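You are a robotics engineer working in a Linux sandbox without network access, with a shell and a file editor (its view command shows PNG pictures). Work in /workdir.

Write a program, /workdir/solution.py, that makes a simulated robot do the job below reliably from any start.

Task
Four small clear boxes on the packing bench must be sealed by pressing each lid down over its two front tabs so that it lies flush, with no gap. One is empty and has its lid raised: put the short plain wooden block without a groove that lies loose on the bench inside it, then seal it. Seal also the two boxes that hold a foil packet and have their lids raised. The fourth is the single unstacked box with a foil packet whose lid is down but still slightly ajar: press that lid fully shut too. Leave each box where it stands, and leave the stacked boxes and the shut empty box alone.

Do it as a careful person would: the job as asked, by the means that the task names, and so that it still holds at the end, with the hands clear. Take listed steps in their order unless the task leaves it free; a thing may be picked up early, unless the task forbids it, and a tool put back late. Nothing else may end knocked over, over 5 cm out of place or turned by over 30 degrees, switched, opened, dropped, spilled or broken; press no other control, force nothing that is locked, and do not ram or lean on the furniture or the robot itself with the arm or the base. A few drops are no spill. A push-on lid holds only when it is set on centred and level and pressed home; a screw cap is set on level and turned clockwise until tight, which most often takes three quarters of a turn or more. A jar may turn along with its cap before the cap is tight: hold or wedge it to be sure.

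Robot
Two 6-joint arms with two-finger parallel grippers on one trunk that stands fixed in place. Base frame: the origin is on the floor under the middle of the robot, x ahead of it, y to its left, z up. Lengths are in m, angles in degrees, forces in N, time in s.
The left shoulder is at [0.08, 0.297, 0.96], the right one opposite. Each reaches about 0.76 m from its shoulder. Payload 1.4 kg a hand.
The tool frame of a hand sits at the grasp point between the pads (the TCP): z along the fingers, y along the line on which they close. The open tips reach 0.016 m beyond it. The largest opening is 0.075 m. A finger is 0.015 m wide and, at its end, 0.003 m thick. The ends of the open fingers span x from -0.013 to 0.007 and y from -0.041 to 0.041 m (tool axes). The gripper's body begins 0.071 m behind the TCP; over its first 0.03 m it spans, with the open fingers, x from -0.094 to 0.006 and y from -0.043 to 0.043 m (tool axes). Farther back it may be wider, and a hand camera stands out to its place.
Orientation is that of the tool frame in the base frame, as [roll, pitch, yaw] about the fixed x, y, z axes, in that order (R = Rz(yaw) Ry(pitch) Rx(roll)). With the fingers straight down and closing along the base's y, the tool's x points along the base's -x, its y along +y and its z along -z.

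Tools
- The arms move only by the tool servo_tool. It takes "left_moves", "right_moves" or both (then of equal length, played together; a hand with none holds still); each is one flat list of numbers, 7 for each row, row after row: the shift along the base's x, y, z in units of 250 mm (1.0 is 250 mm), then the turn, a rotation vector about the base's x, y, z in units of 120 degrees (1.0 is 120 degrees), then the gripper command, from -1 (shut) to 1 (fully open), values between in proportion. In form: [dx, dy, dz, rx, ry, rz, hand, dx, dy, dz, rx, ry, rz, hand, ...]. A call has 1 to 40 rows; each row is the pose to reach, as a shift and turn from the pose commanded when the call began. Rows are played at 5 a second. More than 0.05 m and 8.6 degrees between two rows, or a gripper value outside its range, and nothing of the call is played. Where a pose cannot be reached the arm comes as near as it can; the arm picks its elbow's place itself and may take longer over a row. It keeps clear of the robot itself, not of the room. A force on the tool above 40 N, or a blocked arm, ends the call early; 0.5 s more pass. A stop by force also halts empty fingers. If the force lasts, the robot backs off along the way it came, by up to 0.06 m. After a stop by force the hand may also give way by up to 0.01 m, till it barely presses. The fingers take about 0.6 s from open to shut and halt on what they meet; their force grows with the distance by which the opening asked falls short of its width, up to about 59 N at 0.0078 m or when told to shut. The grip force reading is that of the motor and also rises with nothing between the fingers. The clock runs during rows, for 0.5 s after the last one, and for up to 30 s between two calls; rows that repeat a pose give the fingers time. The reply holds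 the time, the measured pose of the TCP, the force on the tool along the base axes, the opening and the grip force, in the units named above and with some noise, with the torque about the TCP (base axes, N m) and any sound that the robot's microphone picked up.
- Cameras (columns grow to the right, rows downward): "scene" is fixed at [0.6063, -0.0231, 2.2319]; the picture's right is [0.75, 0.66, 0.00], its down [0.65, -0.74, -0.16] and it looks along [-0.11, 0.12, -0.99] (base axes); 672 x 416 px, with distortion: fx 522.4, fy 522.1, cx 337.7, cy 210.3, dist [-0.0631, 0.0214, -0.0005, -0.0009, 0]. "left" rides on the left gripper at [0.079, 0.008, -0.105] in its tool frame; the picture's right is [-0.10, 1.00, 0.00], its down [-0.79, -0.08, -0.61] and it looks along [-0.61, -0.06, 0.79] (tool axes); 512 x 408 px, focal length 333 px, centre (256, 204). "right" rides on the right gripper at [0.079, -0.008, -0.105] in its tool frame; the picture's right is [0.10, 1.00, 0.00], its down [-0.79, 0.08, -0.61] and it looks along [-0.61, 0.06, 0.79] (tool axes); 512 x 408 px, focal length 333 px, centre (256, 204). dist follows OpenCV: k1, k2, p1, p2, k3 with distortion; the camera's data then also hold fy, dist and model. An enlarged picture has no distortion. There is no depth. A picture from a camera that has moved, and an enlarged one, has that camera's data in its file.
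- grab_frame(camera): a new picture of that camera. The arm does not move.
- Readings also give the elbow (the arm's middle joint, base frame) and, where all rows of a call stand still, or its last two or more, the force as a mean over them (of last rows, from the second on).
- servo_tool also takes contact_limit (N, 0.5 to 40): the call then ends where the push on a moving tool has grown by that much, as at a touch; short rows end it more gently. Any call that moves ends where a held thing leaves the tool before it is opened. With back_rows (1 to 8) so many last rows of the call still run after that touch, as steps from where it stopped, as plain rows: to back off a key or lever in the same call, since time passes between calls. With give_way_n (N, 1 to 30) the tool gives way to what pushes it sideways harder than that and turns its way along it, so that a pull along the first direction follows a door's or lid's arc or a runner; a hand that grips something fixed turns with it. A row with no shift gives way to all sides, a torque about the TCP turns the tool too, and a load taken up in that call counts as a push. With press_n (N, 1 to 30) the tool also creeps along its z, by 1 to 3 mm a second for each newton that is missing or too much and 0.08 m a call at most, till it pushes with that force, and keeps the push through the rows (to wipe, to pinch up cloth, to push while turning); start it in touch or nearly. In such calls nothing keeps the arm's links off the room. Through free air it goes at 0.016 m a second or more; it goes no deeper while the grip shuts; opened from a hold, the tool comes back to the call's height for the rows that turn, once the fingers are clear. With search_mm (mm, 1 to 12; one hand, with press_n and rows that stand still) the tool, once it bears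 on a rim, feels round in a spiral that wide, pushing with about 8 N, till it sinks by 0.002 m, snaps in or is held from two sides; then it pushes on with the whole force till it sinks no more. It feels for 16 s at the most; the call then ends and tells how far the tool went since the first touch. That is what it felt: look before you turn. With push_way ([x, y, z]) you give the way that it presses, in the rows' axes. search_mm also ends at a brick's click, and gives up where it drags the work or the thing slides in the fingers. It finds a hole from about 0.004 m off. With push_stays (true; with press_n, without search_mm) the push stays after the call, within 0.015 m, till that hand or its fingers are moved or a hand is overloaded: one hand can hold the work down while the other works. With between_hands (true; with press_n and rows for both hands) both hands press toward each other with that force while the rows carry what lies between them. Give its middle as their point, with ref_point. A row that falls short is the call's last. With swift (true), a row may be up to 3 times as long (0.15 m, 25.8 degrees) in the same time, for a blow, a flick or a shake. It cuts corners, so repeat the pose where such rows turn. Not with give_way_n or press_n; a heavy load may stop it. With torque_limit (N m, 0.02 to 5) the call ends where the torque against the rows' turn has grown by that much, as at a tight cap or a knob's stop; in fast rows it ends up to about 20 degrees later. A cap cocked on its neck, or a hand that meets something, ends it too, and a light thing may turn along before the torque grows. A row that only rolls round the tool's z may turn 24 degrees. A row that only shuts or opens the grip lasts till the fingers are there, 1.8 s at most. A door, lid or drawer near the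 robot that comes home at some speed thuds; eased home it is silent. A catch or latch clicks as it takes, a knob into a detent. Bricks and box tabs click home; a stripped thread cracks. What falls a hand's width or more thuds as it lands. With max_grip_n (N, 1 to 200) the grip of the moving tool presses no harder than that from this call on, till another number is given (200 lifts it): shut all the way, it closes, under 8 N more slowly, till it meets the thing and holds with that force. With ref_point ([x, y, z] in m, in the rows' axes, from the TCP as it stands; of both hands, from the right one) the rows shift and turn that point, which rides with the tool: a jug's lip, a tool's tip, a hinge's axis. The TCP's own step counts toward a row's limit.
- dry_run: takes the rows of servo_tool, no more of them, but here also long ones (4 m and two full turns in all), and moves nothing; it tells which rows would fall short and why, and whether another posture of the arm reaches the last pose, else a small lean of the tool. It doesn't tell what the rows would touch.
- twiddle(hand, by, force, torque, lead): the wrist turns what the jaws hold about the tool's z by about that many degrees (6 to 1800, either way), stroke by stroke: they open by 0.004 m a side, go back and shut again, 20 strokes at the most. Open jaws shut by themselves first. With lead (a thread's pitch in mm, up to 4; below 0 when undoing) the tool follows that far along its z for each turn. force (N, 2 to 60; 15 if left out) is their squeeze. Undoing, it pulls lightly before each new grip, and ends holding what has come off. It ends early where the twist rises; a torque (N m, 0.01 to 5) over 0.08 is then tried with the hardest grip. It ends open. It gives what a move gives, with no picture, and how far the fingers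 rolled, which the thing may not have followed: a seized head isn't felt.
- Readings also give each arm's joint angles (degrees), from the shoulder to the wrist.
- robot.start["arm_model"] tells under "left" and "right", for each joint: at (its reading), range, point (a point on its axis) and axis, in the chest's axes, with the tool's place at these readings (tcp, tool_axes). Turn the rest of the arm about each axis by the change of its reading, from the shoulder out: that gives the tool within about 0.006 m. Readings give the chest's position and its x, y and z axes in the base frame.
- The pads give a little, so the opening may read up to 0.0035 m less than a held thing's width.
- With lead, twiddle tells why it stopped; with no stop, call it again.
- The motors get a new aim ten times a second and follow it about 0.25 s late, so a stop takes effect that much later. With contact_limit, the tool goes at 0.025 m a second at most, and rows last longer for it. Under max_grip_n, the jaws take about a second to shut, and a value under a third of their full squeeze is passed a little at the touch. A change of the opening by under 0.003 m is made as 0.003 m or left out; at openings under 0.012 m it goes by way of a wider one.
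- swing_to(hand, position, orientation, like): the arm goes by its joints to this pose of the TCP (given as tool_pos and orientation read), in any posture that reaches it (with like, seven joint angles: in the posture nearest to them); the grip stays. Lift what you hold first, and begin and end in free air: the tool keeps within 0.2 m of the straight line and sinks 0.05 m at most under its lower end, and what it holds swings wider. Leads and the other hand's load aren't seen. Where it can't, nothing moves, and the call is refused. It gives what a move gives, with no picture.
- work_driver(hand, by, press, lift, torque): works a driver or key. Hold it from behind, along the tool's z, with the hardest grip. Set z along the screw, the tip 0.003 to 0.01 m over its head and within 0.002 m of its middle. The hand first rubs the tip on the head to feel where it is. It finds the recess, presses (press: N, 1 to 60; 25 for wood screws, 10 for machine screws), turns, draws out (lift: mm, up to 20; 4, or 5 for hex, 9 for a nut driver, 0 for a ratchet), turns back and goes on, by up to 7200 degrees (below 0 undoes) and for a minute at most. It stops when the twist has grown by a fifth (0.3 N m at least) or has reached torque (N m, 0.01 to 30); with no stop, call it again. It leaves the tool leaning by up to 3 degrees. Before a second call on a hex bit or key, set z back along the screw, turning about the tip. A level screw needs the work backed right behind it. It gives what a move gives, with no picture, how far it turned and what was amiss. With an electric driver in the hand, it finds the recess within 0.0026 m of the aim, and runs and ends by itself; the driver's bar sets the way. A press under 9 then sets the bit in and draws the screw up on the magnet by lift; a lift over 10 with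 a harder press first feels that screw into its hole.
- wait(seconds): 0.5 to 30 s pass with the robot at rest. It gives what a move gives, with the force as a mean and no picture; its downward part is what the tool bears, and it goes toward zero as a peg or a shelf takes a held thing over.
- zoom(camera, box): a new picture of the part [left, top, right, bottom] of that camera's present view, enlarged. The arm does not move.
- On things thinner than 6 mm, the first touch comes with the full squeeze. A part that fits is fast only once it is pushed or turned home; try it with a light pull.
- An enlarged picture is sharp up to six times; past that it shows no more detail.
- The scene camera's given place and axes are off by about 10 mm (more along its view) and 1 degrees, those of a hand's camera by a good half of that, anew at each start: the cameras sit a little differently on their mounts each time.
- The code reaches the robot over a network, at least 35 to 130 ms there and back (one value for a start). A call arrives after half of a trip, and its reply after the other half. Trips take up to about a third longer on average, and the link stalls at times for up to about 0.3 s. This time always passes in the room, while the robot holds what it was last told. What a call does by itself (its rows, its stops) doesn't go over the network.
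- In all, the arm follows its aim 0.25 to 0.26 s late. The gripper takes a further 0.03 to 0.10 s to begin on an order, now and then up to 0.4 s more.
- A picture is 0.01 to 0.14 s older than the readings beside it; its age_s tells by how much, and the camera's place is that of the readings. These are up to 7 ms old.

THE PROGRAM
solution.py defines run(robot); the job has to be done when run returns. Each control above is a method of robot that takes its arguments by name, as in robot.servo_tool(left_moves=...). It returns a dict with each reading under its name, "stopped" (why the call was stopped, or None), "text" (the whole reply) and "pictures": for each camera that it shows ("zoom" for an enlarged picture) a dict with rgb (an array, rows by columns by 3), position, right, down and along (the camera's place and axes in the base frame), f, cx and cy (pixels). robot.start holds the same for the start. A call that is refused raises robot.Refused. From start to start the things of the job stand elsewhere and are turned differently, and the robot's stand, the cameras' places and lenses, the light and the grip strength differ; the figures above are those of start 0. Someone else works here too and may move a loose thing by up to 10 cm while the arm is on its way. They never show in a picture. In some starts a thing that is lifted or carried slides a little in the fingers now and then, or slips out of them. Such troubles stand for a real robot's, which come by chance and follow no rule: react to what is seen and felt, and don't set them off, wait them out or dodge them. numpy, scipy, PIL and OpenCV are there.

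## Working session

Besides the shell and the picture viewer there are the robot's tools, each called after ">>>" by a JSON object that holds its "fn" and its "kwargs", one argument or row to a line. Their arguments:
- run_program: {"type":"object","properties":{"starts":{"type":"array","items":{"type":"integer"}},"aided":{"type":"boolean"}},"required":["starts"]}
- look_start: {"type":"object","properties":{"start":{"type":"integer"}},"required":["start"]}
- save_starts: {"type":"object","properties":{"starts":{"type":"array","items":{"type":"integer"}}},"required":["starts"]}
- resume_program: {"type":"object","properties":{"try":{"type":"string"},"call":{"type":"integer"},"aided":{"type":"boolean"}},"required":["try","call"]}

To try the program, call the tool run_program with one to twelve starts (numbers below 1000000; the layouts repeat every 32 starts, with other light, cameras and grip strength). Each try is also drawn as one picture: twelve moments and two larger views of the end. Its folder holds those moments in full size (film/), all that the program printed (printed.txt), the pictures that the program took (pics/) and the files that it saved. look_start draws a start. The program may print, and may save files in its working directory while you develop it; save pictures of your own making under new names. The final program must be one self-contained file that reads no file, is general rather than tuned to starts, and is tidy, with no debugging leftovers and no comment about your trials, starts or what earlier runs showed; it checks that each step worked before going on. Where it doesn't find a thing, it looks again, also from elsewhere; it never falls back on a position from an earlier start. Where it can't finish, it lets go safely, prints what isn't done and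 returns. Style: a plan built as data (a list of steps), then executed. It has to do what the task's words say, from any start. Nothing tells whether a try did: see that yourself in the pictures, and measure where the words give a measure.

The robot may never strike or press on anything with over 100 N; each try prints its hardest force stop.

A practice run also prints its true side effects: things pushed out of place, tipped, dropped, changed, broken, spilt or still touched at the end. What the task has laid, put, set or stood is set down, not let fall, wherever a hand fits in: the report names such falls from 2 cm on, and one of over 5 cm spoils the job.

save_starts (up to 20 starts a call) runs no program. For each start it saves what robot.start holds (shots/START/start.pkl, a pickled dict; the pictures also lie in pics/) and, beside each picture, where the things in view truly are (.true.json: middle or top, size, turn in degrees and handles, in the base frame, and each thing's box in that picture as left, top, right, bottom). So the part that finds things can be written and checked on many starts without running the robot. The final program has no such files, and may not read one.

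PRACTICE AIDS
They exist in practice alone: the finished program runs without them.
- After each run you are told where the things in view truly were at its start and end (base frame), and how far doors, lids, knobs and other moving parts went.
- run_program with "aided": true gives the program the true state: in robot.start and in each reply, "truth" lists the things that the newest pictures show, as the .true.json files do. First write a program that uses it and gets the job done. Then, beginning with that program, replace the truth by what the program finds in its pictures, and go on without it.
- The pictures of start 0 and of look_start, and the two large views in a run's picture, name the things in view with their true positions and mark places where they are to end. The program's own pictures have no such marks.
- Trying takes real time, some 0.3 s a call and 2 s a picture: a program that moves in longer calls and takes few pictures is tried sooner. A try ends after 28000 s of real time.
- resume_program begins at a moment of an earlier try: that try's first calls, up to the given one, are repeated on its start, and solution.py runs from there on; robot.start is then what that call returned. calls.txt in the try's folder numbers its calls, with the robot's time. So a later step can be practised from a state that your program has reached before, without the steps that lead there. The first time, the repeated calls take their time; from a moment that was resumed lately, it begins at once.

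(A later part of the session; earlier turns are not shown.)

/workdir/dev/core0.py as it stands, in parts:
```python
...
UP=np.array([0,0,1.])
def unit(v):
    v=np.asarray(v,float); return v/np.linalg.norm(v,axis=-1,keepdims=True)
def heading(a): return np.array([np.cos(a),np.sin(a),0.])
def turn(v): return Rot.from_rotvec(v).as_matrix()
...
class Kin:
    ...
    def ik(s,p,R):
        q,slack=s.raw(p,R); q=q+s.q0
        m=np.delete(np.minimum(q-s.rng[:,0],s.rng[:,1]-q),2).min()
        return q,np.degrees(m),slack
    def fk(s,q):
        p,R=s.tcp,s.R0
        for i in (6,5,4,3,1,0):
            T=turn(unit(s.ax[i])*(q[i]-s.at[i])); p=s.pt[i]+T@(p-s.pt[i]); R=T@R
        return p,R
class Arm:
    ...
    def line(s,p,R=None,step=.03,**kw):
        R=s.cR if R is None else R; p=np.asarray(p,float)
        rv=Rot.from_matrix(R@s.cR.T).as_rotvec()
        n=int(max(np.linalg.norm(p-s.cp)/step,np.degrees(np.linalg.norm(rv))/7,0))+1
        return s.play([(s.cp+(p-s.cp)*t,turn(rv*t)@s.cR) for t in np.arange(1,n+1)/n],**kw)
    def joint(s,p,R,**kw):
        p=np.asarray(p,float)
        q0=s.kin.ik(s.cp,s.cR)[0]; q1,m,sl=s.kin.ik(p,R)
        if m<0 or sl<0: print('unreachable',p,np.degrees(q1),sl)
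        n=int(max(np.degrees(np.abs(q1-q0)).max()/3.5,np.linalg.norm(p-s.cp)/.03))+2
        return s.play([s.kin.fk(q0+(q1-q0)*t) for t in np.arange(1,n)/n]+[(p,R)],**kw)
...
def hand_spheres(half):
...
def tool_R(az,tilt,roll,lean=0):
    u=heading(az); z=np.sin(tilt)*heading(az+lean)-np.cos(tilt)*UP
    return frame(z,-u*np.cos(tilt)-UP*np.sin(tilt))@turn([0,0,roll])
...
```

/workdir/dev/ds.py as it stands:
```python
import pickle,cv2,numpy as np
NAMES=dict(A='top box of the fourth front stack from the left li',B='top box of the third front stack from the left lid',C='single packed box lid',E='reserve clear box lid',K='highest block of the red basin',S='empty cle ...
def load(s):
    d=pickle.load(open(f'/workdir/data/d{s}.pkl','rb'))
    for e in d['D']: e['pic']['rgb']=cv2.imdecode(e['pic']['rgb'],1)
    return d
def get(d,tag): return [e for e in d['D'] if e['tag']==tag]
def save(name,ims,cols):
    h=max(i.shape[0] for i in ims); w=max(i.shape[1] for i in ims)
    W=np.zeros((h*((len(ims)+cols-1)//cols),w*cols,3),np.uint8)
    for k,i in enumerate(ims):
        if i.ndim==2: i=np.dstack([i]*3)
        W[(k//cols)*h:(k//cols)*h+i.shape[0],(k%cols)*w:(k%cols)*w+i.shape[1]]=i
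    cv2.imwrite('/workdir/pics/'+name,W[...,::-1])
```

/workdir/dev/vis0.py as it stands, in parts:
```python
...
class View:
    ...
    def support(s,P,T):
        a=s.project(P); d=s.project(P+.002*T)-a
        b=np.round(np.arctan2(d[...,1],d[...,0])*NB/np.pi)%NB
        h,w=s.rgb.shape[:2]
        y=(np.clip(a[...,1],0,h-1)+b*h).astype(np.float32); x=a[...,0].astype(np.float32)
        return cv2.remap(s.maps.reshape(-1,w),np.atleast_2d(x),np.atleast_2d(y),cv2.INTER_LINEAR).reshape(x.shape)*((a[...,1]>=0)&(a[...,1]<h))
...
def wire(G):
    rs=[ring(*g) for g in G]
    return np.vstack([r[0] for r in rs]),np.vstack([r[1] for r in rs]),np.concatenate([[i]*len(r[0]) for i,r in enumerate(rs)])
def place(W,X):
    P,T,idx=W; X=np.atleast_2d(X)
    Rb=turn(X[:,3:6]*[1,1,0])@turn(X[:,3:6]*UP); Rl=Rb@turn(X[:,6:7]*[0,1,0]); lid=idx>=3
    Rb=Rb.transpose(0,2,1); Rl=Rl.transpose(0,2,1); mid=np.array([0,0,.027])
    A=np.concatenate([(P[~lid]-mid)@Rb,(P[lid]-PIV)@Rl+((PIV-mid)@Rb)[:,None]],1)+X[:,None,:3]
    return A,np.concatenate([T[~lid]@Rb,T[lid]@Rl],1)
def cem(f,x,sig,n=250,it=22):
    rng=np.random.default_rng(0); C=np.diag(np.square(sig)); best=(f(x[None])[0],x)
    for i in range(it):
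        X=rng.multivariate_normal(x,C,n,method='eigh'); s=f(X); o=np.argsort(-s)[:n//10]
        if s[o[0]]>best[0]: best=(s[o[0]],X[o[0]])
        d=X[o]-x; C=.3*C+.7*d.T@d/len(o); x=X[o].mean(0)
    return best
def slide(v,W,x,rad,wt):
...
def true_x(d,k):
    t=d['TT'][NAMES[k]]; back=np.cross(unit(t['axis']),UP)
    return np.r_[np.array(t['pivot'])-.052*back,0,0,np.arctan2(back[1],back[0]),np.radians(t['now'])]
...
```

>>> {"fn": "run_program", "kwargs": {
  "starts": [3],
  "aided": true
}}

```text
start 3: the program ran to its end; ended at 24 s after 19 calls; force stops 0; side effects: none; picture: runs/009_start3/film.png
truly, at the start (base frame, m): highest block of the red basin middle [0.25, -0.011, 0.771], turned 52.0 degrees; reserve clear box top [0.408, -0.107, 0.763], turned -92.0 degrees; reserve clear box lid middle [0.462, -0.108, 0.841], turned to 85.0 degrees (shut 0.0, open 175.0); top box of the fourth front stack from the left li middle [0.458, 0.34, 0.841], turned to 80.0 degrees (shut 0.0, open 175.0); top box of the third front stack from the left lid middle [0.437, 0.12, 0.841], turned to 80.0 degrees (shut 0.0, open 175.0); single packed box lid middle [0.83, 0.156, 0.801], turned to 3.8 degrees (shut 0.0, open 175.0); boxed foil packet middle [0.385, 0.12, 0.775], turned -90.0 degrees; top box of the third front stack from the left middle [0.386, 0.12, 0.773], turned -90.0 degrees; boxed foil packet middle [0.412, 0.34, 0.775], turned -90.0 degrees; top box of the fourth front stack from the left middle [0.407, 0.34, 0.773], turned -90.0 degrees; reserve clear box middle [0.406, -0.107, 0.773], turned -92.0 degrees; square foil scrap middle [0.516, -0.072, 0.763], its own corners [[0.529, -0.054, 0.76], [0.496, -0.063, 0.76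], [0.503, -0.09, 0.764], [0.536, -0.081, 0.765]], 100% lying open; long foil scrap middle [0.491, 0.425, 0.761], its own corners [[0.478, 0.452, 0.76], [0.482, 0.397, 0.76], [0.504, 0.398, 0.76], [0.501, 0.453, 0.76]], 100% lying open; loose foil packet middle [0.544, -0.007, 0.771], turned -1.0 degrees; teal flowered mat middle [0.603, 0.273, 0.762], its own corners [[0.512, 0.349, 0.762], [0.503, 0.21, 0.762], [0.693, 0.198, 0.762], [0.701, 0.337, 0.762]], 100% lying open; blue flowered mat middle [0.601, 0.122, 0.762], its own corners [[0.513, 0.202, 0.762], [0.504, 0.057, 0.762], [0.688, 0.045, 0.762], [0.697, 0.19, 0.762]], 100% lying open
truly, at the end (base frame, m): highest block of the red basin middle [0.25, -0.011, 0.771], turned 52.0 degrees; reserve clear box top [0.408, -0.107, 0.763], turned -92.0 degrees; reserve clear box lid middle [0.462, -0.108, 0.841], turned to 85.0 degrees (shut 0.0, open 175.0); top box of the fourth front stack from the left li middle [0.458, 0.34, 0.841], turned to 80.0 degrees (shut 0.0, open 175.0); top box of the third front stack from the left lid middle [0.437, 0.12, 0.841], turned to 80.0 degrees (shut 0.0, open 175.0); single packed box lid middle [0.818, 0.159, 0.797], turned to -0.0 degrees (shut 0.0, open 175.0); single box's foil packet middle [0.822, 0.159, 0.779], turned -92.0 degrees; leaf print mat middle [0.781, 0.185, 0.762], its own corners [[0.723, 0.282, 0.762], [0.699, 0.109, 0.762], [0.836, 0.088, 0.762], [0.86, 0.261, 0.762]], 100% lying open; single packed box middle [0.817, 0.159, 0.777], turned -92.0 degrees; blue flowered mat middle [0.601, 0.122, 0.762], its own corners [[0.513, 0.202, 0.762], [0.504, 0.057, 0.762], [0.688, 0.045, 0.762], [0.697, 0.19, 0.762]], 100% lying open; teal flowered mat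 middle [0.603, 0.273, 0.762], its own corners [[0.512, 0.349, 0.762], [0.503, 0.21, 0.762], [0.693, 0.198, 0.762], [0.701, 0.337, 0.762]], 100% lying open; stacked clear box lid middle [1.012, 0.232, 0.829], turned to -0.0 degrees (shut 0.0, open 175.0); stacked clear box lid middle [1.012, 0.232, 0.794], turned to -0.0 degrees (shut 0.0, open 175.0); stacked clear box middle [1.012, 0.232, 0.809], turned -91.0 degrees; boxed foil packet middle [1.012, 0.232, 0.775], turned -92.0 degrees; boxed foil packet middle [1.017, 0.232, 0.811], turned -91.0 degrees
truly, parts that move: reserve clear box lid turns from 0 (shut) to 175 (open) degrees: 85 at the start, 85 to 85 on the way, 85 at the end; top box of the fourth front stack from the left li turns from 0 (shut) to 175 (open) degrees: 80 at the start, 80 to 80 on the way, 80 at the end; top box of the third front stack from the left lid turns from 0 (shut) to 175 (open) degrees: 80 at the start, 80 to 80 on the way, 80 at the end; single packed box lid turns from 0 (shut) to 175 (open) degrees: 3.8 at the start, 0 to 3.8 on the way, -0 at the end; empty clear box lid turns from 0 (shut) to 175 (open) degrees: 0 at the start, 0 to 0 on the way, 0 at the end; stacked clear box lid turns from 0 (shut) to 175 (open) degrees: -0 at the start, -0 to -0 on the way, -0 at the end; stacked clear box lid turns from 0 (shut) to 175 (open) degrees: -0 at the start, -0 to -0 on the way, -0 at the end
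radial 0.7604774592973923
tilt 74 [  3.1067  93.2879   0.      26.5514 -13.3327  76.0393  86.1183]
hover t 10.5 p [0.7972 0.1799 0.8563] cmd-p [-2.2 -2.7 -7.9] dR [-0.1  0.7  0.2] F [-14.1   0.9   3. ] w 0.0 stop None {}
near t 12.0 p [0.7954 0.1791 0.8171] cmd-p [-0.4 -1.9 -3.7] dR [-0.1 -0.1  0.2] F [-11.    0.2   3.7] w 0.0 stop None {}
lag0 [ 0.2067  0.4971  0.      0.0647 -0.6552  0.3393  0.2183]
touch t 13.2 p [0.7984 0.1788 0.8052] cmd-p [ -3.4  -1.6 -16.8] dR [0.1 2.2 0.2] F [-1.9  0.8  3.4] w 0.0 stop None {}
3 [3.7 2.3 1.8] tilt 78 [-2.1 -0.8  4.3] 2.4 [ 5.1 -4.9  9.1] 22.0 [([0.829, 0.155, 0.778], -96.0, 1)] None None
6 [4.3 2.3 1.3] tilt 78 [ 4.5 -0.5  4.2] 2.0 [ 4.4  0.4 10.3] 18.0 [([0.83, 0.153, 0.778], -97.0, 1)] None None
9 [ 3.7  2.5 -2.9] tilt 76 [ 0.1 -0.3 10. ] 1.9 [ 4.9  4.1 11.3] 15.0 [([0.832, 0.153, 0.777], -97.0, 1)] None None
12 [ 3.6  4.8 -8.5] tilt 76 [ 6.4 -0.3 10. ] 0.0 [ 7.9  0.9 18.7] 20.0 [([0.83, 0.155, 0.777], -96.0, 0)] click None
15 [  3.7   6.3 -14. ] tilt 76 [ 4.2 -0.6 14.1] -0.0 [ 9.4  2.2 22.4] 19.0 [([0.832, 0.156, 0.777], -95.0, 0)] None None
18 [8.6 5.6 3.8] tilt 79 [0.4 1.1 5.8] -0.0 [12.1  1.6 31.3] 21.0 [([0.816, 0.159, 0.778], -94.0, 1)] None stopped in row 4 (left hand): the arm was blocked (hand on something outside); the commanded pose is now the measured one
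up t 23.6 p [0.7893 0.1775 0.8163] cmd-p [ 5.7 -0.3 32.1] dR [-1.1 -4.8 -0.2] F [12.9 -0.9 -6.1] w 0.0 stop None {}
```

```bash
cd /workdir
cd dev; cat > e4.py <<'E'
import cv2
def run(robot):
    L=Arm(robot,'left'); R=Arm(robot,'right'); D=[]; TT={}; S=hand_spheres(.0375)
    def keep(tag,r,cam,arm=None):
        p=dict(r['pictures'][cam]); p['rgb']=cv2.imencode('.png',p['rgb'])[1]
        for t in r['truth']: TT[t['name']+('#top' if 'top' in t else '')]=t
        D.append(dict(tag=tag,pic=p,truth=r['truth'],arm=arm and dict(side=arm.side,p=arm.p,R=arm.R,q=arm.q,w=arm.w)))
    keep('start',robot.start,'scene')
    az=np.radians(-85); R.joint(R.kin.base*[1,1,0]+.24*heading(az)+[0,0,1.06],tool_R(az,np.radians(20),0))
    names=dict(A='top box of the fourth front stack from the left li',B='top box of the third front stack from the left lid',C='single packed box lid',E='reserve clear box lid')
    cam=np.array([.079,.008,-.105]); aim=unit(np.array([-.61,-.06,.79])-.27*np.array([-.79,-.08,-.61]))
    for roll in (0,-80,80):
      for k,extra,lean in (('A',0,0),('A',25,0),('B',0,0),('B',15,60),('B',15,-60),('E',0,0),('C',0,0)):
        t=TT[names[k]]; P=np.array(t['pivot'])-.054*np.cross(unit(t['axis']),UP)
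        d=P-L.kin.base; az=np.arctan2(d[1],d[0]); ok=[]
        for t in range(-10 if not lean else 10,70,5):
            Rr=tool_R(az,np.radians(t),np.radians(roll),np.radians(lean)); p=P-Rr@(cam+.29*aim)
            while ((p+S[:,:3]@Rr.T)[:,2]-S[:,3]).min()<.925: p=p-Rr@aim*.01+.001*UP
            q,m,sl=L.kin.ik(p,Rr)
            if m>3 and sl>.01 and p[0]>.19: ok.append((p,Rr))
        if not ok: continue
        p,Rr=ok[min(extra//5,len(ok)-1)]
        L.line(L.cp+.03*UP); 
        L.joint(p,Rr); keep('look'+k,robot.grab_frame(camera='left'),'left',L)
        if k=='C': keep('zlookC',robot.zoom(camera='left',box=[106,0,406,240]),'zoom',L)
    pickle.dump(dict(D=D,TT=TT,model=robot.start['arm_model'],chest=robot.start['chest position']),open('data.pkl','wb'))
E
cat core0.py e4.py > ../solution.py
```

```text
(no output)
```

>>> {"fn": "run_program", "kwargs": {
  "starts": [35,46,54],
  "aided": true
}}

```text
start 35: the program ran to its end; ended at 120 s after 68 calls; force stops 0; side effects: none; picture: runs/010_start35/film.png
truly, at the start (base frame, m): highest block of the red basin middle [0.25, -0.011, 0.771], turned 52.0 degrees; reserve clear box top [0.408, -0.107, 0.763], turned -92.0 degrees; reserve clear box lid middle [0.462, -0.108, 0.841], turned to 85.0 degrees (shut 0.0, open 175.0); top box of the fourth front stack from the left li middle [0.458, 0.34, 0.841], turned to 80.0 degrees (shut 0.0, open 175.0); top box of the third front stack from the left lid middle [0.437, 0.12, 0.841], turned to 80.0 degrees (shut 0.0, open 175.0); single packed box lid middle [0.83, 0.156, 0.801], turned to 3.8 degrees (shut 0.0, open 175.0); boxed foil packet middle [0.412, 0.34, 0.775], turned -90.0 degrees; top box of the fourth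 front stack from the left middle [0.407, 0.34, 0.773], turned -90.0 degrees; boxed foil packet middle [0.385, 0.12, 0.775], turned -90.0 degrees; reserve clear box middle [0.406, -0.107, 0.773], turned -92.0 degrees; top box of the third front stack from the left middle [0.386, 0.12, 0.773], turned -90.0 degrees; square foil scrap middle [0.516, -0.072, 0.763], its own corners [[0.529, -0.054, 0.76], [0.496, -0.063, 0.76], [0.503, -0.09, 0.764], [0.536, -0.081, 0.765]], 100% lying open; long foil scrap middle [0.491, 0.425, 0.761], its own corners [[0.478, 0.452, 0.76], [0.482, 0.397, 0.76], [0.504, 0.398, 0.76], [0.501, 0.453, 0.76]], 100% lying open; loose foil packet middle [0.544, -0.007, 0.771], turned -1.0 degrees; teal flowered mat middle [0.603, 0.273, 0.762], its own corners [[0.512, 0.349, 0.762], [0.503, 0.21, 0.762], [0.693, 0.198, 0.762], [0.701, 0.337, 0.762]], 100% lying open; empty clear box lid middle [0.597, 0.409, 0.794], turned to 0.0 degrees (shut 0.0, open 175.0)
truly, at the end (base frame, m): highest block of the red basin middle [0.25, -0.011, 0.771], turned 52.0 degrees; reserve clear box top [0.408, -0.107, 0.763], turned -92.0 degrees; reserve clear box lid middle [0.462, -0.108, 0.841], turned to 85.0 degrees (shut 0.0, open 175.0); top box of the fourth front stack from the left li middle [0.458, 0.34, 0.841], turned to 80.0 degrees (shut 0.0, open 175.0); top box of the third front stack from the left lid middle [0.437, 0.12, 0.841], turned to 80.0 degrees (shut 0.0, open 175.0); single packed box lid middle [0.83, 0.156, 0.801], turned to 3.8 degrees (shut 0.0, open 175.0); teal flowered mat middle [0.603, 0.273, 0.762], its own corners [[0.512, 0.349, 0.762], [0.503, 0.21, 0.762], [0.693, 0.198, 0.762], [0.701, 0.337, 0.762]], 100% lying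 open; leaf print mat middle [0.781, 0.185, 0.762], its own corners [[0.723, 0.282, 0.762], [0.699, 0.109, 0.762], [0.836, 0.088, 0.762], [0.86, 0.261, 0.762]], 100% lying open; blue flowered mat middle [0.601, 0.122, 0.762], its own corners [[0.513, 0.202, 0.762], [0.504, 0.057, 0.762], [0.688, 0.045, 0.762], [0.697, 0.19, 0.762]], 100% lying open; single box's foil packet middle [0.835, 0.155, 0.779], turned -95.0 degrees; single packed box middle [0.828, 0.156, 0.777], turned -95.0 degrees; empty clear box lid middle [0.597, 0.409, 0.794], turned to 0.0 degrees (shut 0.0, open 175.0); empty clear box middle [0.597, 0.41, 0.774], turned 179.0 degrees; used foil sheet middle [0.697, 0.51, 0.805], its own corners [[0.624, 0.493, 0.795], [0.767, 0.497, 0.784], [0.766, 0.533, 0.808], [0.626, 0.531, 0.816]], 90% lying open; used foil sheet middle [0.635, 0.533, 0.821], its own corners [[0.586, 0.524, 0.824], [0.654, 0.503, 0.828], [0.693, 0.545, 0.83], [0.605, 0.566, 0.822]], 100% lying open; used foil sheet middle [0.633, 0.52, 0.788], its own corners [[0.529, 0.548, 0.792], [0.652, 0.445, 0.77], [0.748, 0.482, 0.789], [0.607, 0.603, 0.801]], 100% lying open
truly, parts that move: reserve clear box lid turns from 0 (shut) to 175 (open) degrees: 85 at the start, 85 to 85 on the way, 85 at the end; top box of the fourth front stack from the left li turns from 0 (shut) to 175 (open) degrees: 80 at the start, 80 to 80 on the way, 80 at the end; top box of the third front stack from the left lid turns from 0 (shut) to 175 (open) degrees: 80 at the start, 80 to 80 on the way, 80 at the end; single packed box lid turns from 0 (shut) to 175 (open) degrees: 3.8 at the start, 3.8 to 3.8 on the way, 3.8 at the end; empty clear box lid turns from 0 (shut) to 175 (open) degrees: 0 at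 the start, 0 to 0 on the way, 0 at the end

start 46: the program ran to its end; ended at 117 s after 68 calls; force stops 0; side effects: none; picture: runs/010_start46/film.png
truly, at the start (base frame, m): highest block of the red basin middle [0.229, -0.111, 0.771], turned 74.0 degrees; reserve clear box top [0.382, -0.048, 0.763], turned -88.0 degrees; reserve clear box lid middle [0.436, -0.046, 0.841], turned to 85.0 degrees (shut 0.0, open 175.0); top box of the fourth front stack from the left li middle [0.409, 0.393, 0.841], turned to 80.0 degrees (shut 0.0, open 175.0); top box of the third front stack from the left lid middle [0.395, 0.173, 0.841], turned to 80.0 degrees (shut 0.0, open 175.0); single packed box lid middle [0.786, 0.221, 0.801], turned to 3.8 degrees (shut 0.0, open 175.0); reserve clear box middle [0.38, -0.048, 0.773], turned -88.0 degrees; boxed foil packet middle [0.343, 0.171, 0.775], turned -88.0 degrees; top box of the third front stack from the left middle [0.344, 0.171, 0.773], turned -88.0 degrees; boxed foil packet middle [0.363, 0.392, 0.775], turned -88.0 degrees; top box of the fourth front stack from the left middle [0.358, 0.392, 0.773], turned -88.0 degrees; square foil scrap middle [0.48, -0.017, 0.763], its own corners [[0.492, 0.001, 0.76], [0.46, -0.009, 0.76], [0.468, -0.036, 0.764], [0.5, -0.026, 0.765]], 100% lying open; loose foil packet middle [0.505, 0.049, 0.771], turned 1.0 degrees; half-round grooved block middle [0.596, -0.112, 0.9], turned 158.0 degrees; grooved block middle [0.553, -0.204, 0.883], turned -94.0 degrees; half-round grooved block middle [0.557, -0.209, 0.9], turned -100.0 degrees
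truly, at the end (base frame, m): highest block of the red basin middle [0.229, -0.111, 0.771], turned 74.0 degrees; reserve clear box top [0.382, -0.048, 0.763], turned -88.0 degrees; reserve clear box lid middle [0.436, -0.046, 0.841], turned to 85.0 degrees (shut 0.0, open 175.0); top box of the fourth front stack from the left li middle [0.409, 0.393, 0.841], turned to 80.0 degrees (shut 0.0, open 175.0); top box of the third front stack from the left lid middle [0.395, 0.173, 0.841], turned to 80.0 degrees (shut 0.0, open 175.0); single packed box lid middle [0.786, 0.221, 0.801], turned to 3.8 degrees (shut 0.0, open 175.0); leaf print mat middle [0.736, 0.248, 0.762], its own corners [[0.676, 0.343, 0.762], [0.657, 0.17, 0.762], [0.794, 0.153, 0.762], [0.814, 0.327, 0.762]], 100% lying open; teal flowered mat middle [0.556, 0.33, 0.762], its own corners [[0.462, 0.403, 0.762], [0.458, 0.265, 0.762], [0.648, 0.258, 0.762], [0.652, 0.397, 0.762]], 100% lying open; single box's foil packet middle [0.791, 0.22, 0.779], turned -93.0 degrees; single packed box middle [0.785, 0.221, 0.777], turned -93.0 degrees; blue flowered mat middle [0.559, 0.18, 0.762], its own corners [[0.468, 0.256, 0.762], [0.464, 0.112, 0.762], [0.648, 0.105, 0.762], [0.653, 0.25, 0.762]], 100% lying open; empty clear box lid middle [0.546, 0.466, 0.794], turned to 0.0 degrees (shut 0.0, open 175.0); empty clear box middle [0.546, 0.467, 0.774], turned -179.0 degrees; used foil sheet middle [0.642, 0.57, 0.805], its own corners [[0.57, 0.551, 0.795], [0.713, 0.559, 0.784], [0.711, 0.596, 0.808], [0.571, 0.589, 0.816]], 90% lying open; loose foil packet middle [0.505, 0.049, 0.771], turned 1.0 degrees; used foil sheet middle [0.579, 0.578, 0.788], its own corners [[0.473, 0.603, 0.792], [0.599,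 0.504, 0.77], [0.695, 0.544, 0.789], [0.55, 0.66, 0.801]], 100% lying open
truly, parts that move: reserve clear box lid turns from 0 (shut) to 175 (open) degrees: 85 at the start, 85 to 85 on the way, 85 at the end; top box of the fourth front stack from the left li turns from 0 (shut) to 175 (open) degrees: 80 at the start, 80 to 80 on the way, 80 at the end; top box of the third front stack from the left lid turns from 0 (shut) to 175 (open) degrees: 80 at the start, 80 to 80 on the way, 80 at the end; single packed box lid turns from 0 (shut) to 175 (open) degrees: 3.8 at the start, 3.8 to 3.8 on the way, 3.8 at the end; empty clear box lid turns from 0 (shut) to 175 (open) degrees: 0 at the start, 0 to 0 on the way, 0 at the end

start 54: the program ran to its end; ended at 115 s after 68 calls; force stops 0; side effects: none; picture: runs/010_start54/film.png
truly, at the start (base frame, m): highest block of the red basin middle [0.209, -0.25, 0.771], turned 43.0 degrees; reserve clear box top [0.352, -0.156, 0.763], turned -92.0 degrees; reserve clear box lid middle [0.406, -0.158, 0.841], turned to 85.0 degrees (shut 0.0, open 175.0); top box of the fourth front stack from the left li middle [0.405, 0.283, 0.841], turned to 80.0 degrees (shut 0.0, open 175.0); top box of the third front stack from the left lid middle [0.378, 0.063, 0.841], turned to 80.0 degrees (shut 0.0, open 175.0); single packed box lid middle [0.771, 0.088, 0.801], turned to 3.8 degrees (shut 0.0, open 175.0); boxed foil packet middle [0.326, 0.065, 0.775], turned -92.0 degrees; top box of the third front stack from the left middle [0.327, 0.065, 0.773], turned -92.0 degrees; reserve clear box middle [0.35, -0.156, 0.773], turned -92.0 degrees; boxed foil packet middle [0.359, 0.284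, 0.775], turned -92.0 degrees; top box of the fourth front stack from the left middle [0.354, 0.284, 0.773], turned -92.0 degrees; square foil scrap middle [0.452, -0.131, 0.763], its own corners [[0.465, -0.114, 0.76], [0.432, -0.122, 0.76], [0.439, -0.149, 0.764], [0.472, -0.141, 0.765]], 100% lying open; loose foil packet middle [0.481, -0.067, 0.771], turned -3.0 degrees; half-round grooved block middle [0.562, -0.233, 0.9], turned 155.0 degrees; long foil scrap middle [0.44, 0.366, 0.761], its own corners [[0.428, 0.393, 0.76], [0.43, 0.339, 0.76], [0.453, 0.339, 0.76], [0.451, 0.394, 0.76]], 100% lying open; teal flowered mat middle [0.548, 0.211, 0.762], its own corners [[0.459, 0.29, 0.762], [0.447, 0.151, 0.762], [0.636, 0.134, 0.762], [0.648, 0.272, 0.762]], 100% lying open
truly, at the end (base frame, m): highest block of the red basin middle [0.209, -0.25, 0.771], turned 43.0 degrees; reserve clear box top [0.352, -0.156, 0.763], turned -92.0 degrees; reserve clear box lid middle [0.406, -0.158, 0.841], turned to 85.0 degrees (shut 0.0, open 175.0); top box of the fourth front stack from the left li middle [0.405, 0.283, 0.841], turned to 80.0 degrees (shut 0.0, open 175.0); top box of the third front stack from the left lid middle [0.378, 0.063, 0.841], turned to 80.0 degrees (shut 0.0, open 175.0); single packed box lid middle [0.771, 0.088, 0.801], turned to 3.8 degrees (shut 0.0, open 175.0); teal flowered mat middle [0.548, 0.211, 0.762], its own corners [[0.459, 0.29, 0.762], [0.447, 0.151, 0.762], [0.636, 0.134, 0.762], [0.648, 0.272, 0.762]], 100% lying open; leaf print mat middle [0.723, 0.118, 0.762], its own corners [[0.668, 0.217, 0.762], [0.639, 0.045, 0.762], [0.776, 0.02, 0.762], [0.805, 0.193, 0.762]], 100% lying open; single box's foil packet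 middle [0.776, 0.088, 0.779], turned -97.0 degrees; empty clear box lid middle [0.546, 0.347, 0.794], turned to 0.0 degrees (shut 0.0, open 175.0); single packed box middle [0.77, 0.088, 0.777], turned -97.0 degrees; blue flowered mat middle [0.542, 0.061, 0.762], its own corners [[0.456, 0.143, 0.762], [0.443, -0.002, 0.762], [0.627, -0.019, 0.762], [0.64, 0.125, 0.762]], 100% lying open; empty clear box middle [0.546, 0.348, 0.774], turned 177.0 degrees; used foil sheet middle [0.648, 0.446, 0.805], its own corners [[0.575, 0.431, 0.795], [0.718, 0.431, 0.784], [0.718, 0.467, 0.808], [0.578, 0.469, 0.816]], 90% lying open; used foil sheet middle [0.587, 0.471, 0.821], its own corners [[0.538, 0.463, 0.824], [0.605, 0.44, 0.828], [0.645, 0.48, 0.83], [0.558, 0.504, 0.822]], 100% lying open; used foil sheet middle [0.585, 0.457, 0.788], its own corners [[0.481, 0.488, 0.792], [0.601, 0.382, 0.77], [0.699, 0.416, 0.789], [0.561, 0.541, 0.801]], 100% lying open
truly, parts that move: reserve clear box lid turns from 0 (shut) to 175 (open) degrees: 85 at the start, 85 to 85 on the way, 85 at the end; top box of the fourth front stack from the left li turns from 0 (shut) to 175 (open) degrees: 80 at the start, 80 to 80 on the way, 80 at the end; top box of the third front stack from the left lid turns from 0 (shut) to 175 (open) degrees: 80 at the start, 80 to 80 on the way, 80 at the end; single packed box lid turns from 0 (shut) to 175 (open) degrees: 3.8 at the start, 3.8 to 3.8 on the way, 3.8 at the end; empty clear box lid turns from 0 (shut) to 175 (open) degrees: 0 at the start, 0 to 0 on the way, 0 at the end
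```

```bash
cd /workdir; for s in 35 46 54; do cp runs/010_start$s/data.pkl data/d$s.pkl; done; cd dev; cat > kfit.py <<'E'
from vis0 import *
W=wire(G); out={}
for s in (35,46,54):
    d=load(s); out[s]=[]
    for e in d['D']:
        if 'look' not in e['tag']: continue
        k=e['tag'][-1]; v=View(e['pic']); x0=true_x(d,k); c=[]; w=np.ones(len(W[2]))
        if k!='E': w[W[2]==2]=0
        for dy in (-6,-3,0,3,6):
            for dz in (-.012,0,.012):
                x=x0.copy(); x[5]+=np.radians(dy); x[:3]+=dz*unit(x0[:3]-v.pos); c.append(slide(v,W,x,90,w))
        c.sort(key=lambda a:-a[0]); sig=np.array([.002,.002,.004,.03,.03,.02,0])
        sc,x=max((cem(lambda X:v.support(*place(W,X))@w/w.sum()-.002*((X[:,3:5]/.06)**2).sum(1),x,sig,200,20) for _,x in c[:3]),key=lambda a:a[0])
        out[s].append(dict(tag=e['tag'],x=x,x0=x0,sc=sc,arm=e['arm'],pos=v.pos,R=v.R,model=d['model'],chest=d['chest']))
pickle.dump(out,open('/tmp/kf.pkl','wb'))
E
time python3 kfit.py; cat > kcal.py <<'E'
from core0 import *
from scipy.optimize import least_squares
out=pickle.load(open('/tmp/kf.pkl','rb'))
def RB(x): return turn(x[3:6]*[1,1,0])@turn(x[3:6]*UP)
for s,L in out.items():
    kin=Kin(L[0]['model']['left'],np.array(L[0]['chest']))
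    def res1(e,z):
        dq=np.insert(z[:6],2,0); a=e['arm']; p0,R0=kin.fk(a['q']); p1,R1=kin.fk(a['q']+dq)
        cam=np.array([.079,.008,-.105]); M=turn(z[9:12])
        b=a['R'].T@(e['x'][:3]-a['p']); b=cam+z[6:9]+M@(b-cam)
        return np.r_[(a['p']+p1-p0+R1@R0.T@a['R']@b-e['x0'][:3])*1000,np.degrees(Rot.from_matrix(R1@R0.T@a['R']@M@a['R'].T@RB(e['x'])@RB(e['x0']).T).as_rotvec())],(p1-p0)*1000
    U=[e for e in L if e['tag'][-1]!='C']
    r=least_squares(lambda z:np.r_[np.concatenate([res1(e,z)[0]/[1.5,1.5,1.5,.4,.4,.4] for e in U]),z[:6]/.04,z[6:9]/.004,z[9:]/.007],np.zeros(12),loss='soft_l1')
    z=r.x; print(s,'dq',np.round(np.degrees(z[:6]),2),'mount',np.round(z[6:9]*1000,1),np.round(np.degrees(z[9:]),2))
    for e in L:
        a,b=res1(e,z); lev=e['arm']['p']+turn(e['x'][3:6]*[1,1,0]).T@(e['x'][:3]-e['arm']['p'])-e['x0'][:3]
        if s==35 or e['tag'][-1]=='C': print('  ',e['tag'].ljust(6),'%.2f'%e['sc'],'q6 %4.0f'%np.degrees(e['arm']['q'][6]),'raw',np.round((e['x']-e['x0'])[:3]*1000),np.round(np.degrees(e['x']-e['x0'])[3:6],1),'lev',np.round(lev*1000),'res',np.round(a,1),'tcp err',np.round(b))
    print('  rms',np.sqrt(np.mean([res1(e,z)[0]**2 for e in U],0)),'fk-read',np.abs([kin.fk(e['arm']['q'])[0]-e['arm']['p'] for e in L]).max(0))
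E
python3 kcal.py
```

```text
35 dq [ 1.3  -0.82  1.92 -2.92  2.43  1.2 ] mount [-3.4 -1.1  1.3] [-0.67 -0.22 -0.01]
   lookA  0.30 q6    0 raw [-9. -9.  7.] [-3.   2.2  0.2] lev [-3. -1.  8.] res [ 3.7  0.2  1.2  0.4  0.5 -0.1] tcp err [ 4. -1. -5.]
   lookA  0.28 q6   -1 raw [-10. -10.  -3.] [-2.6  1.5 -1.1] lev [-5. -3. -0.] res [ 2.4  0.1 -3.6  0.1 -0.3 -0.2] tcp err [ 3.  1. -4.]
   lookB  0.35 q6   -0 raw [-15.   1.   7.] [-1.8  4.1 -0.1] lev [-4.  6.  7.] res [ 0.3  0.7  1.4 -0.   0.8 -0.3] tcp err [ 3. -4. -5.]
   lookB  0.30 q6   30 raw [-17.   6.  -4.] [-0.4  4.  -0.2] lev [-6.  7.  3.] res [-0.4  0.8 -0.  -0.3  0.2 -0.2] tcp err [ 2. -4. -3.]
   lookB  0.31 q6  -31 raw [-10.  -3.   9.] [-2.6  2.1  0.2] lev [-4.  4.  5.] res [ 0.7  1.6 -1.6  0.1  0.   0.4] tcp err [ 2. -1. -7.]
   lookE  0.36 q6   -1 raw [-15.   8.   3.] [-0.9  4.3 -0.6] lev [-4. 10.  6.] res [-2.7 -0.2  4.  -0.8  0.9  0.1] tcp err [-0. -6. -2.]
   lookC  0.28 q6   -0 raw [-10.  -7. -10.] [-2.3  2.1 -2.7] lev [-4. -1. -5.] res [ 3.8 -6.1  0.3 -1.2 -0.2 -1.1] tcp err [ 2. -7.  2.]
   zlookC 0.32 q6   -0 raw [-13.  -6.  -9.] [-1.7  2.9 -2.1] lev [-4. -1. -0.] res [ 0.9 -5.2  1.8 -0.7  0.6 -0.4] tcp err [ 2. -7.  2.]
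   lookA  0.32 q6   78 raw [ -3. -11.   6.] [-2.7  1.9  0.5] lev [ 2. -4.  7.] res [3.1 0.3 0.2 0.4 1.  0.2] tcp err [ 4. -1. -6.]
   lookA  0.36 q6   79 raw [ -3. -14.  -0.] [-2.2  1.4 -0.9] lev [ 1. -8.  2.] res [ 2.7 -1.4 -3.2  0.1  0.4 -0.1] tcp err [ 3.  1. -5.]
   lookB  0.30 q6   78 raw [-10.  -4.   4.] [-1.4  3.4  0. ] lev [-1.  0.  6.] res [ 1.3  1.2 -0.7  0.5  1.  -0.2] tcp err [ 3. -3. -5.]
   lookB  0.29 q6  112 raw [-12.   2.  -4.] [-1.2  2.8 -1.1] lev [-4.  5.  2.] res [ 0.3  1.1 -0.5 -1.2 -0.1 -0.9] tcp err [ 2. -4. -1.]
   lookB  0.35 q6   51 raw [-6. -6. 11.] [-2.8  2.2  0.1] lev [-1.  1. 10.] res [ 0.2  1.9 -0.6  0.1  0.9  0.1] tcp err [ 1. -2. -8.]
   lookE  0.34 q6   79 raw [-13.   2.   6.] [-1.1  3.7 -0.4] lev [-3.  5.  9.] res [-1.6 -1.5  4.8 -0.4  1.   0.1] tcp err [ 1. -7. -2.]
   lookC  0.26 q6   81 raw [-5. -7. -5.] [-1.1  1.9 -0.7] lev [ 1. -4.  1.] res [ 3.4 -4.5  1.9 -0.2  0.4  0.7] tcp err [ 3. -8.  2.]
   zlookC 0.37 q6   81 raw [-7. -8. -4.] [-1.1  2.7 -0.8] lev [ 1. -4.  4.] res [ 1.6 -4.8  2.5 -0.2  1.2  0.6] tcp err [ 3. -8.  2.]
   lookA  0.35 q6  -78 raw [-9. -2.  6.] [-1.8  3.1  0.2] lev [-1.  3.  4.] res [2.4 0.5 0.9 0.8 0.7 0. ] tcp err [ 4. -1. -2.]
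   lookA  0.28 q6  -79 raw [-9. -3. -3.] [-2.   2.4 -0.5] lev [-2.  3. -1.] res [ 2.2  0.6 -3.5  0.   0.1  0.1] tcp err [ 2.  1. -2.]
   lookB  0.33 q6  -79 raw [-11.   6.   6.] [-1.   4.   0.1] lev [-0.  9.  4.] res [-0.1  1.1  1.2 -0.2  0.6 -0.2] tcp err [ 3. -4. -2.]
   lookB  0.31 q6  -51 raw [-12.  10.  -1.] [-0.7  4.2 -0.1] lev [-0. 12.  2.] res [-0.5  1.2 -0.5 -1.4  0.3 -0.5] tcp err [ 1. -4. -0.]
   lookB  0.33 q6 -110 raw [-6.  1.  7.] [-2.   2.9 -0.4] lev [2. 7. 2.] res [ 0.2  1.5 -1.6 -0.3  0.9 -0.2] tcp err [ 2. -1. -4.]
   lookE  0.35 q6  -79 raw [-8. 12.  5.] [ 0.1  3.8 -0.2] lev [ 2. 11.  5.] res [-1.5 -0.7  5.1 -0.6  0.6  0.2] tcp err [-0. -7.  1.]
   lookC  0.23 q6  -81 raw [-9.  2. -5.] [-1.5  1.9 -1.3] lev [-3.  7. -3.] res [ 3.5 -5.2  3.7 -1.  -0.7 -0.2] tcp err [ 2. -8.  4.]
   zlookC 0.31 q6  -81 raw [-10.   2.  -5.] [-1.4  3.1 -1.4] lev [-1.  7.  0.] res [ 2.4 -5.   3.7 -0.9  0.5 -0.3] tcp err [ 2. -8.  4.]
  rms [1.8554 1.0555 2.5054 0.5831 0.6666 0.2948] fk-read [0.0005 0.0006 0.0005]
46 dq [-1.54  2.54 -5.5   7.95 -0.12  0.87] mount [-1.4 -0.2 13.5] [ 0.06 -0.69 -0.02]
   lookC  0.23 q6   -1 raw [22. -6. 32.] [ 0.5 -5.4 -2.1] lev [11. -7. 14.] res [12.4 14.3  4.5  0.4 -1.   0.1] tcp err [-10.  15.  -4.]
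   zlookC 0.27 q6   -1 raw [19. -6. 33.] [ 0.7 -4.9 -2.2] lev [ 9. -7. 17.] res [ 9.3 14.8  5.6  0.6 -0.6  0. ] tcp err [-10.  15.  -4.]
   lookC  0.21 q6   81 raw [30. -7. 21.] [ 2.6  0.6 -0.2] lev [ 31. -13.  22.] res [16.3 20.6 -9.   3.1  5.4  2.3] tcp err [-7. 16. -6.]
   zlookC 0.21 q6   81 raw [27. -9. 24.] [ 1.3  0.4 -1.6] lev [ 28. -12.  24.] res [14.1 18.6 -6.3  1.8  5.3  0.9] tcp err [-7. 16. -6.]
   lookC  0.16 q6  -81 raw [ 33. -13.  18.] [-1.7  3.  -5.3] lev [40. -9. 24.] res [ 16.4   3.5 -12.2  -2.8   7.8  -3.4] tcp err [-12.  17.  -7.]
   zlookC 0.22 q6  -81 raw [26. -4. 33.] [ 1.  -4.5 -2.2] lev [16. -7. 23.] res [11.4 11.8  3.3  0.3  0.6 -0.4] tcp err [-12.  17.  -7.]
  rms [8.0694 9.1063 3.5346 0.7624 0.5436 0.7097] fk-read [0.0005 0.0005 0.0008]
54 dq [ 0.63  0.07  0.44 -0.84  0.99 -1.38] mount [-2.5  5.9 -2.3] [-0.24 -0.22 -0.04]
   lookC  0.35 q6   -1 raw [-3. -7. -1.] [-1.8  1.   1.1] lev [ 0. -2.  0.] res [ 2.7 -2.6  2.6 -0.3  0.   0.1] tcp err [ 1. -3. -2.]
   zlookC 0.39 q6   -1 raw [-4. -7. -0.] [-1.7  1.4  1.2] lev [-0. -2.  2.] res [ 1.6 -2.3  3.3 -0.1  0.4  0.2] tcp err [ 1. -3. -2.]
   lookC  0.30 q6   80 raw [ 6. -6.  5.] [-1.4  1.1  1.8] lev [ 9. -2.  9.] res [ 2.6 -1.7  3.3  0.3  0.5  0.8] tcp err [-0. -4. -3.]
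   zlookC 0.42 q6   80 raw [ 5. -5.  6.] [-1.6  1.4  1.5] lev [ 8. -1. 10.] res [ 1.4 -1.6  4.3  0.1  0.8  0.5] tcp err [-0. -4. -3.]
   lookC  0.26 q6  -81 raw [-3.  4. -3.] [-2.   0.3  1. ] lev [-2.  9. -6.] res [ 2.1 -2.1  2.7 -0.7 -0.7 -0.2] tcp err [ 1. -4. -0.]
   zlookC 0.36 q6  -81 raw [-4.  5. -2.] [-1.7  1.   1.2] lev [-1. 10. -2.] res [ 1.  -0.9  4.  -0.4  0.1  0. ] tcp err [ 1. -4. -0.]
  rms [1.1722 1.5736 1.3417 0.4124 0.4411 0.2029] fk-read [0.0007 0.0007 0.0008]
real	1m6.756s
user	1m4.557s
sys	0m0.349s
```

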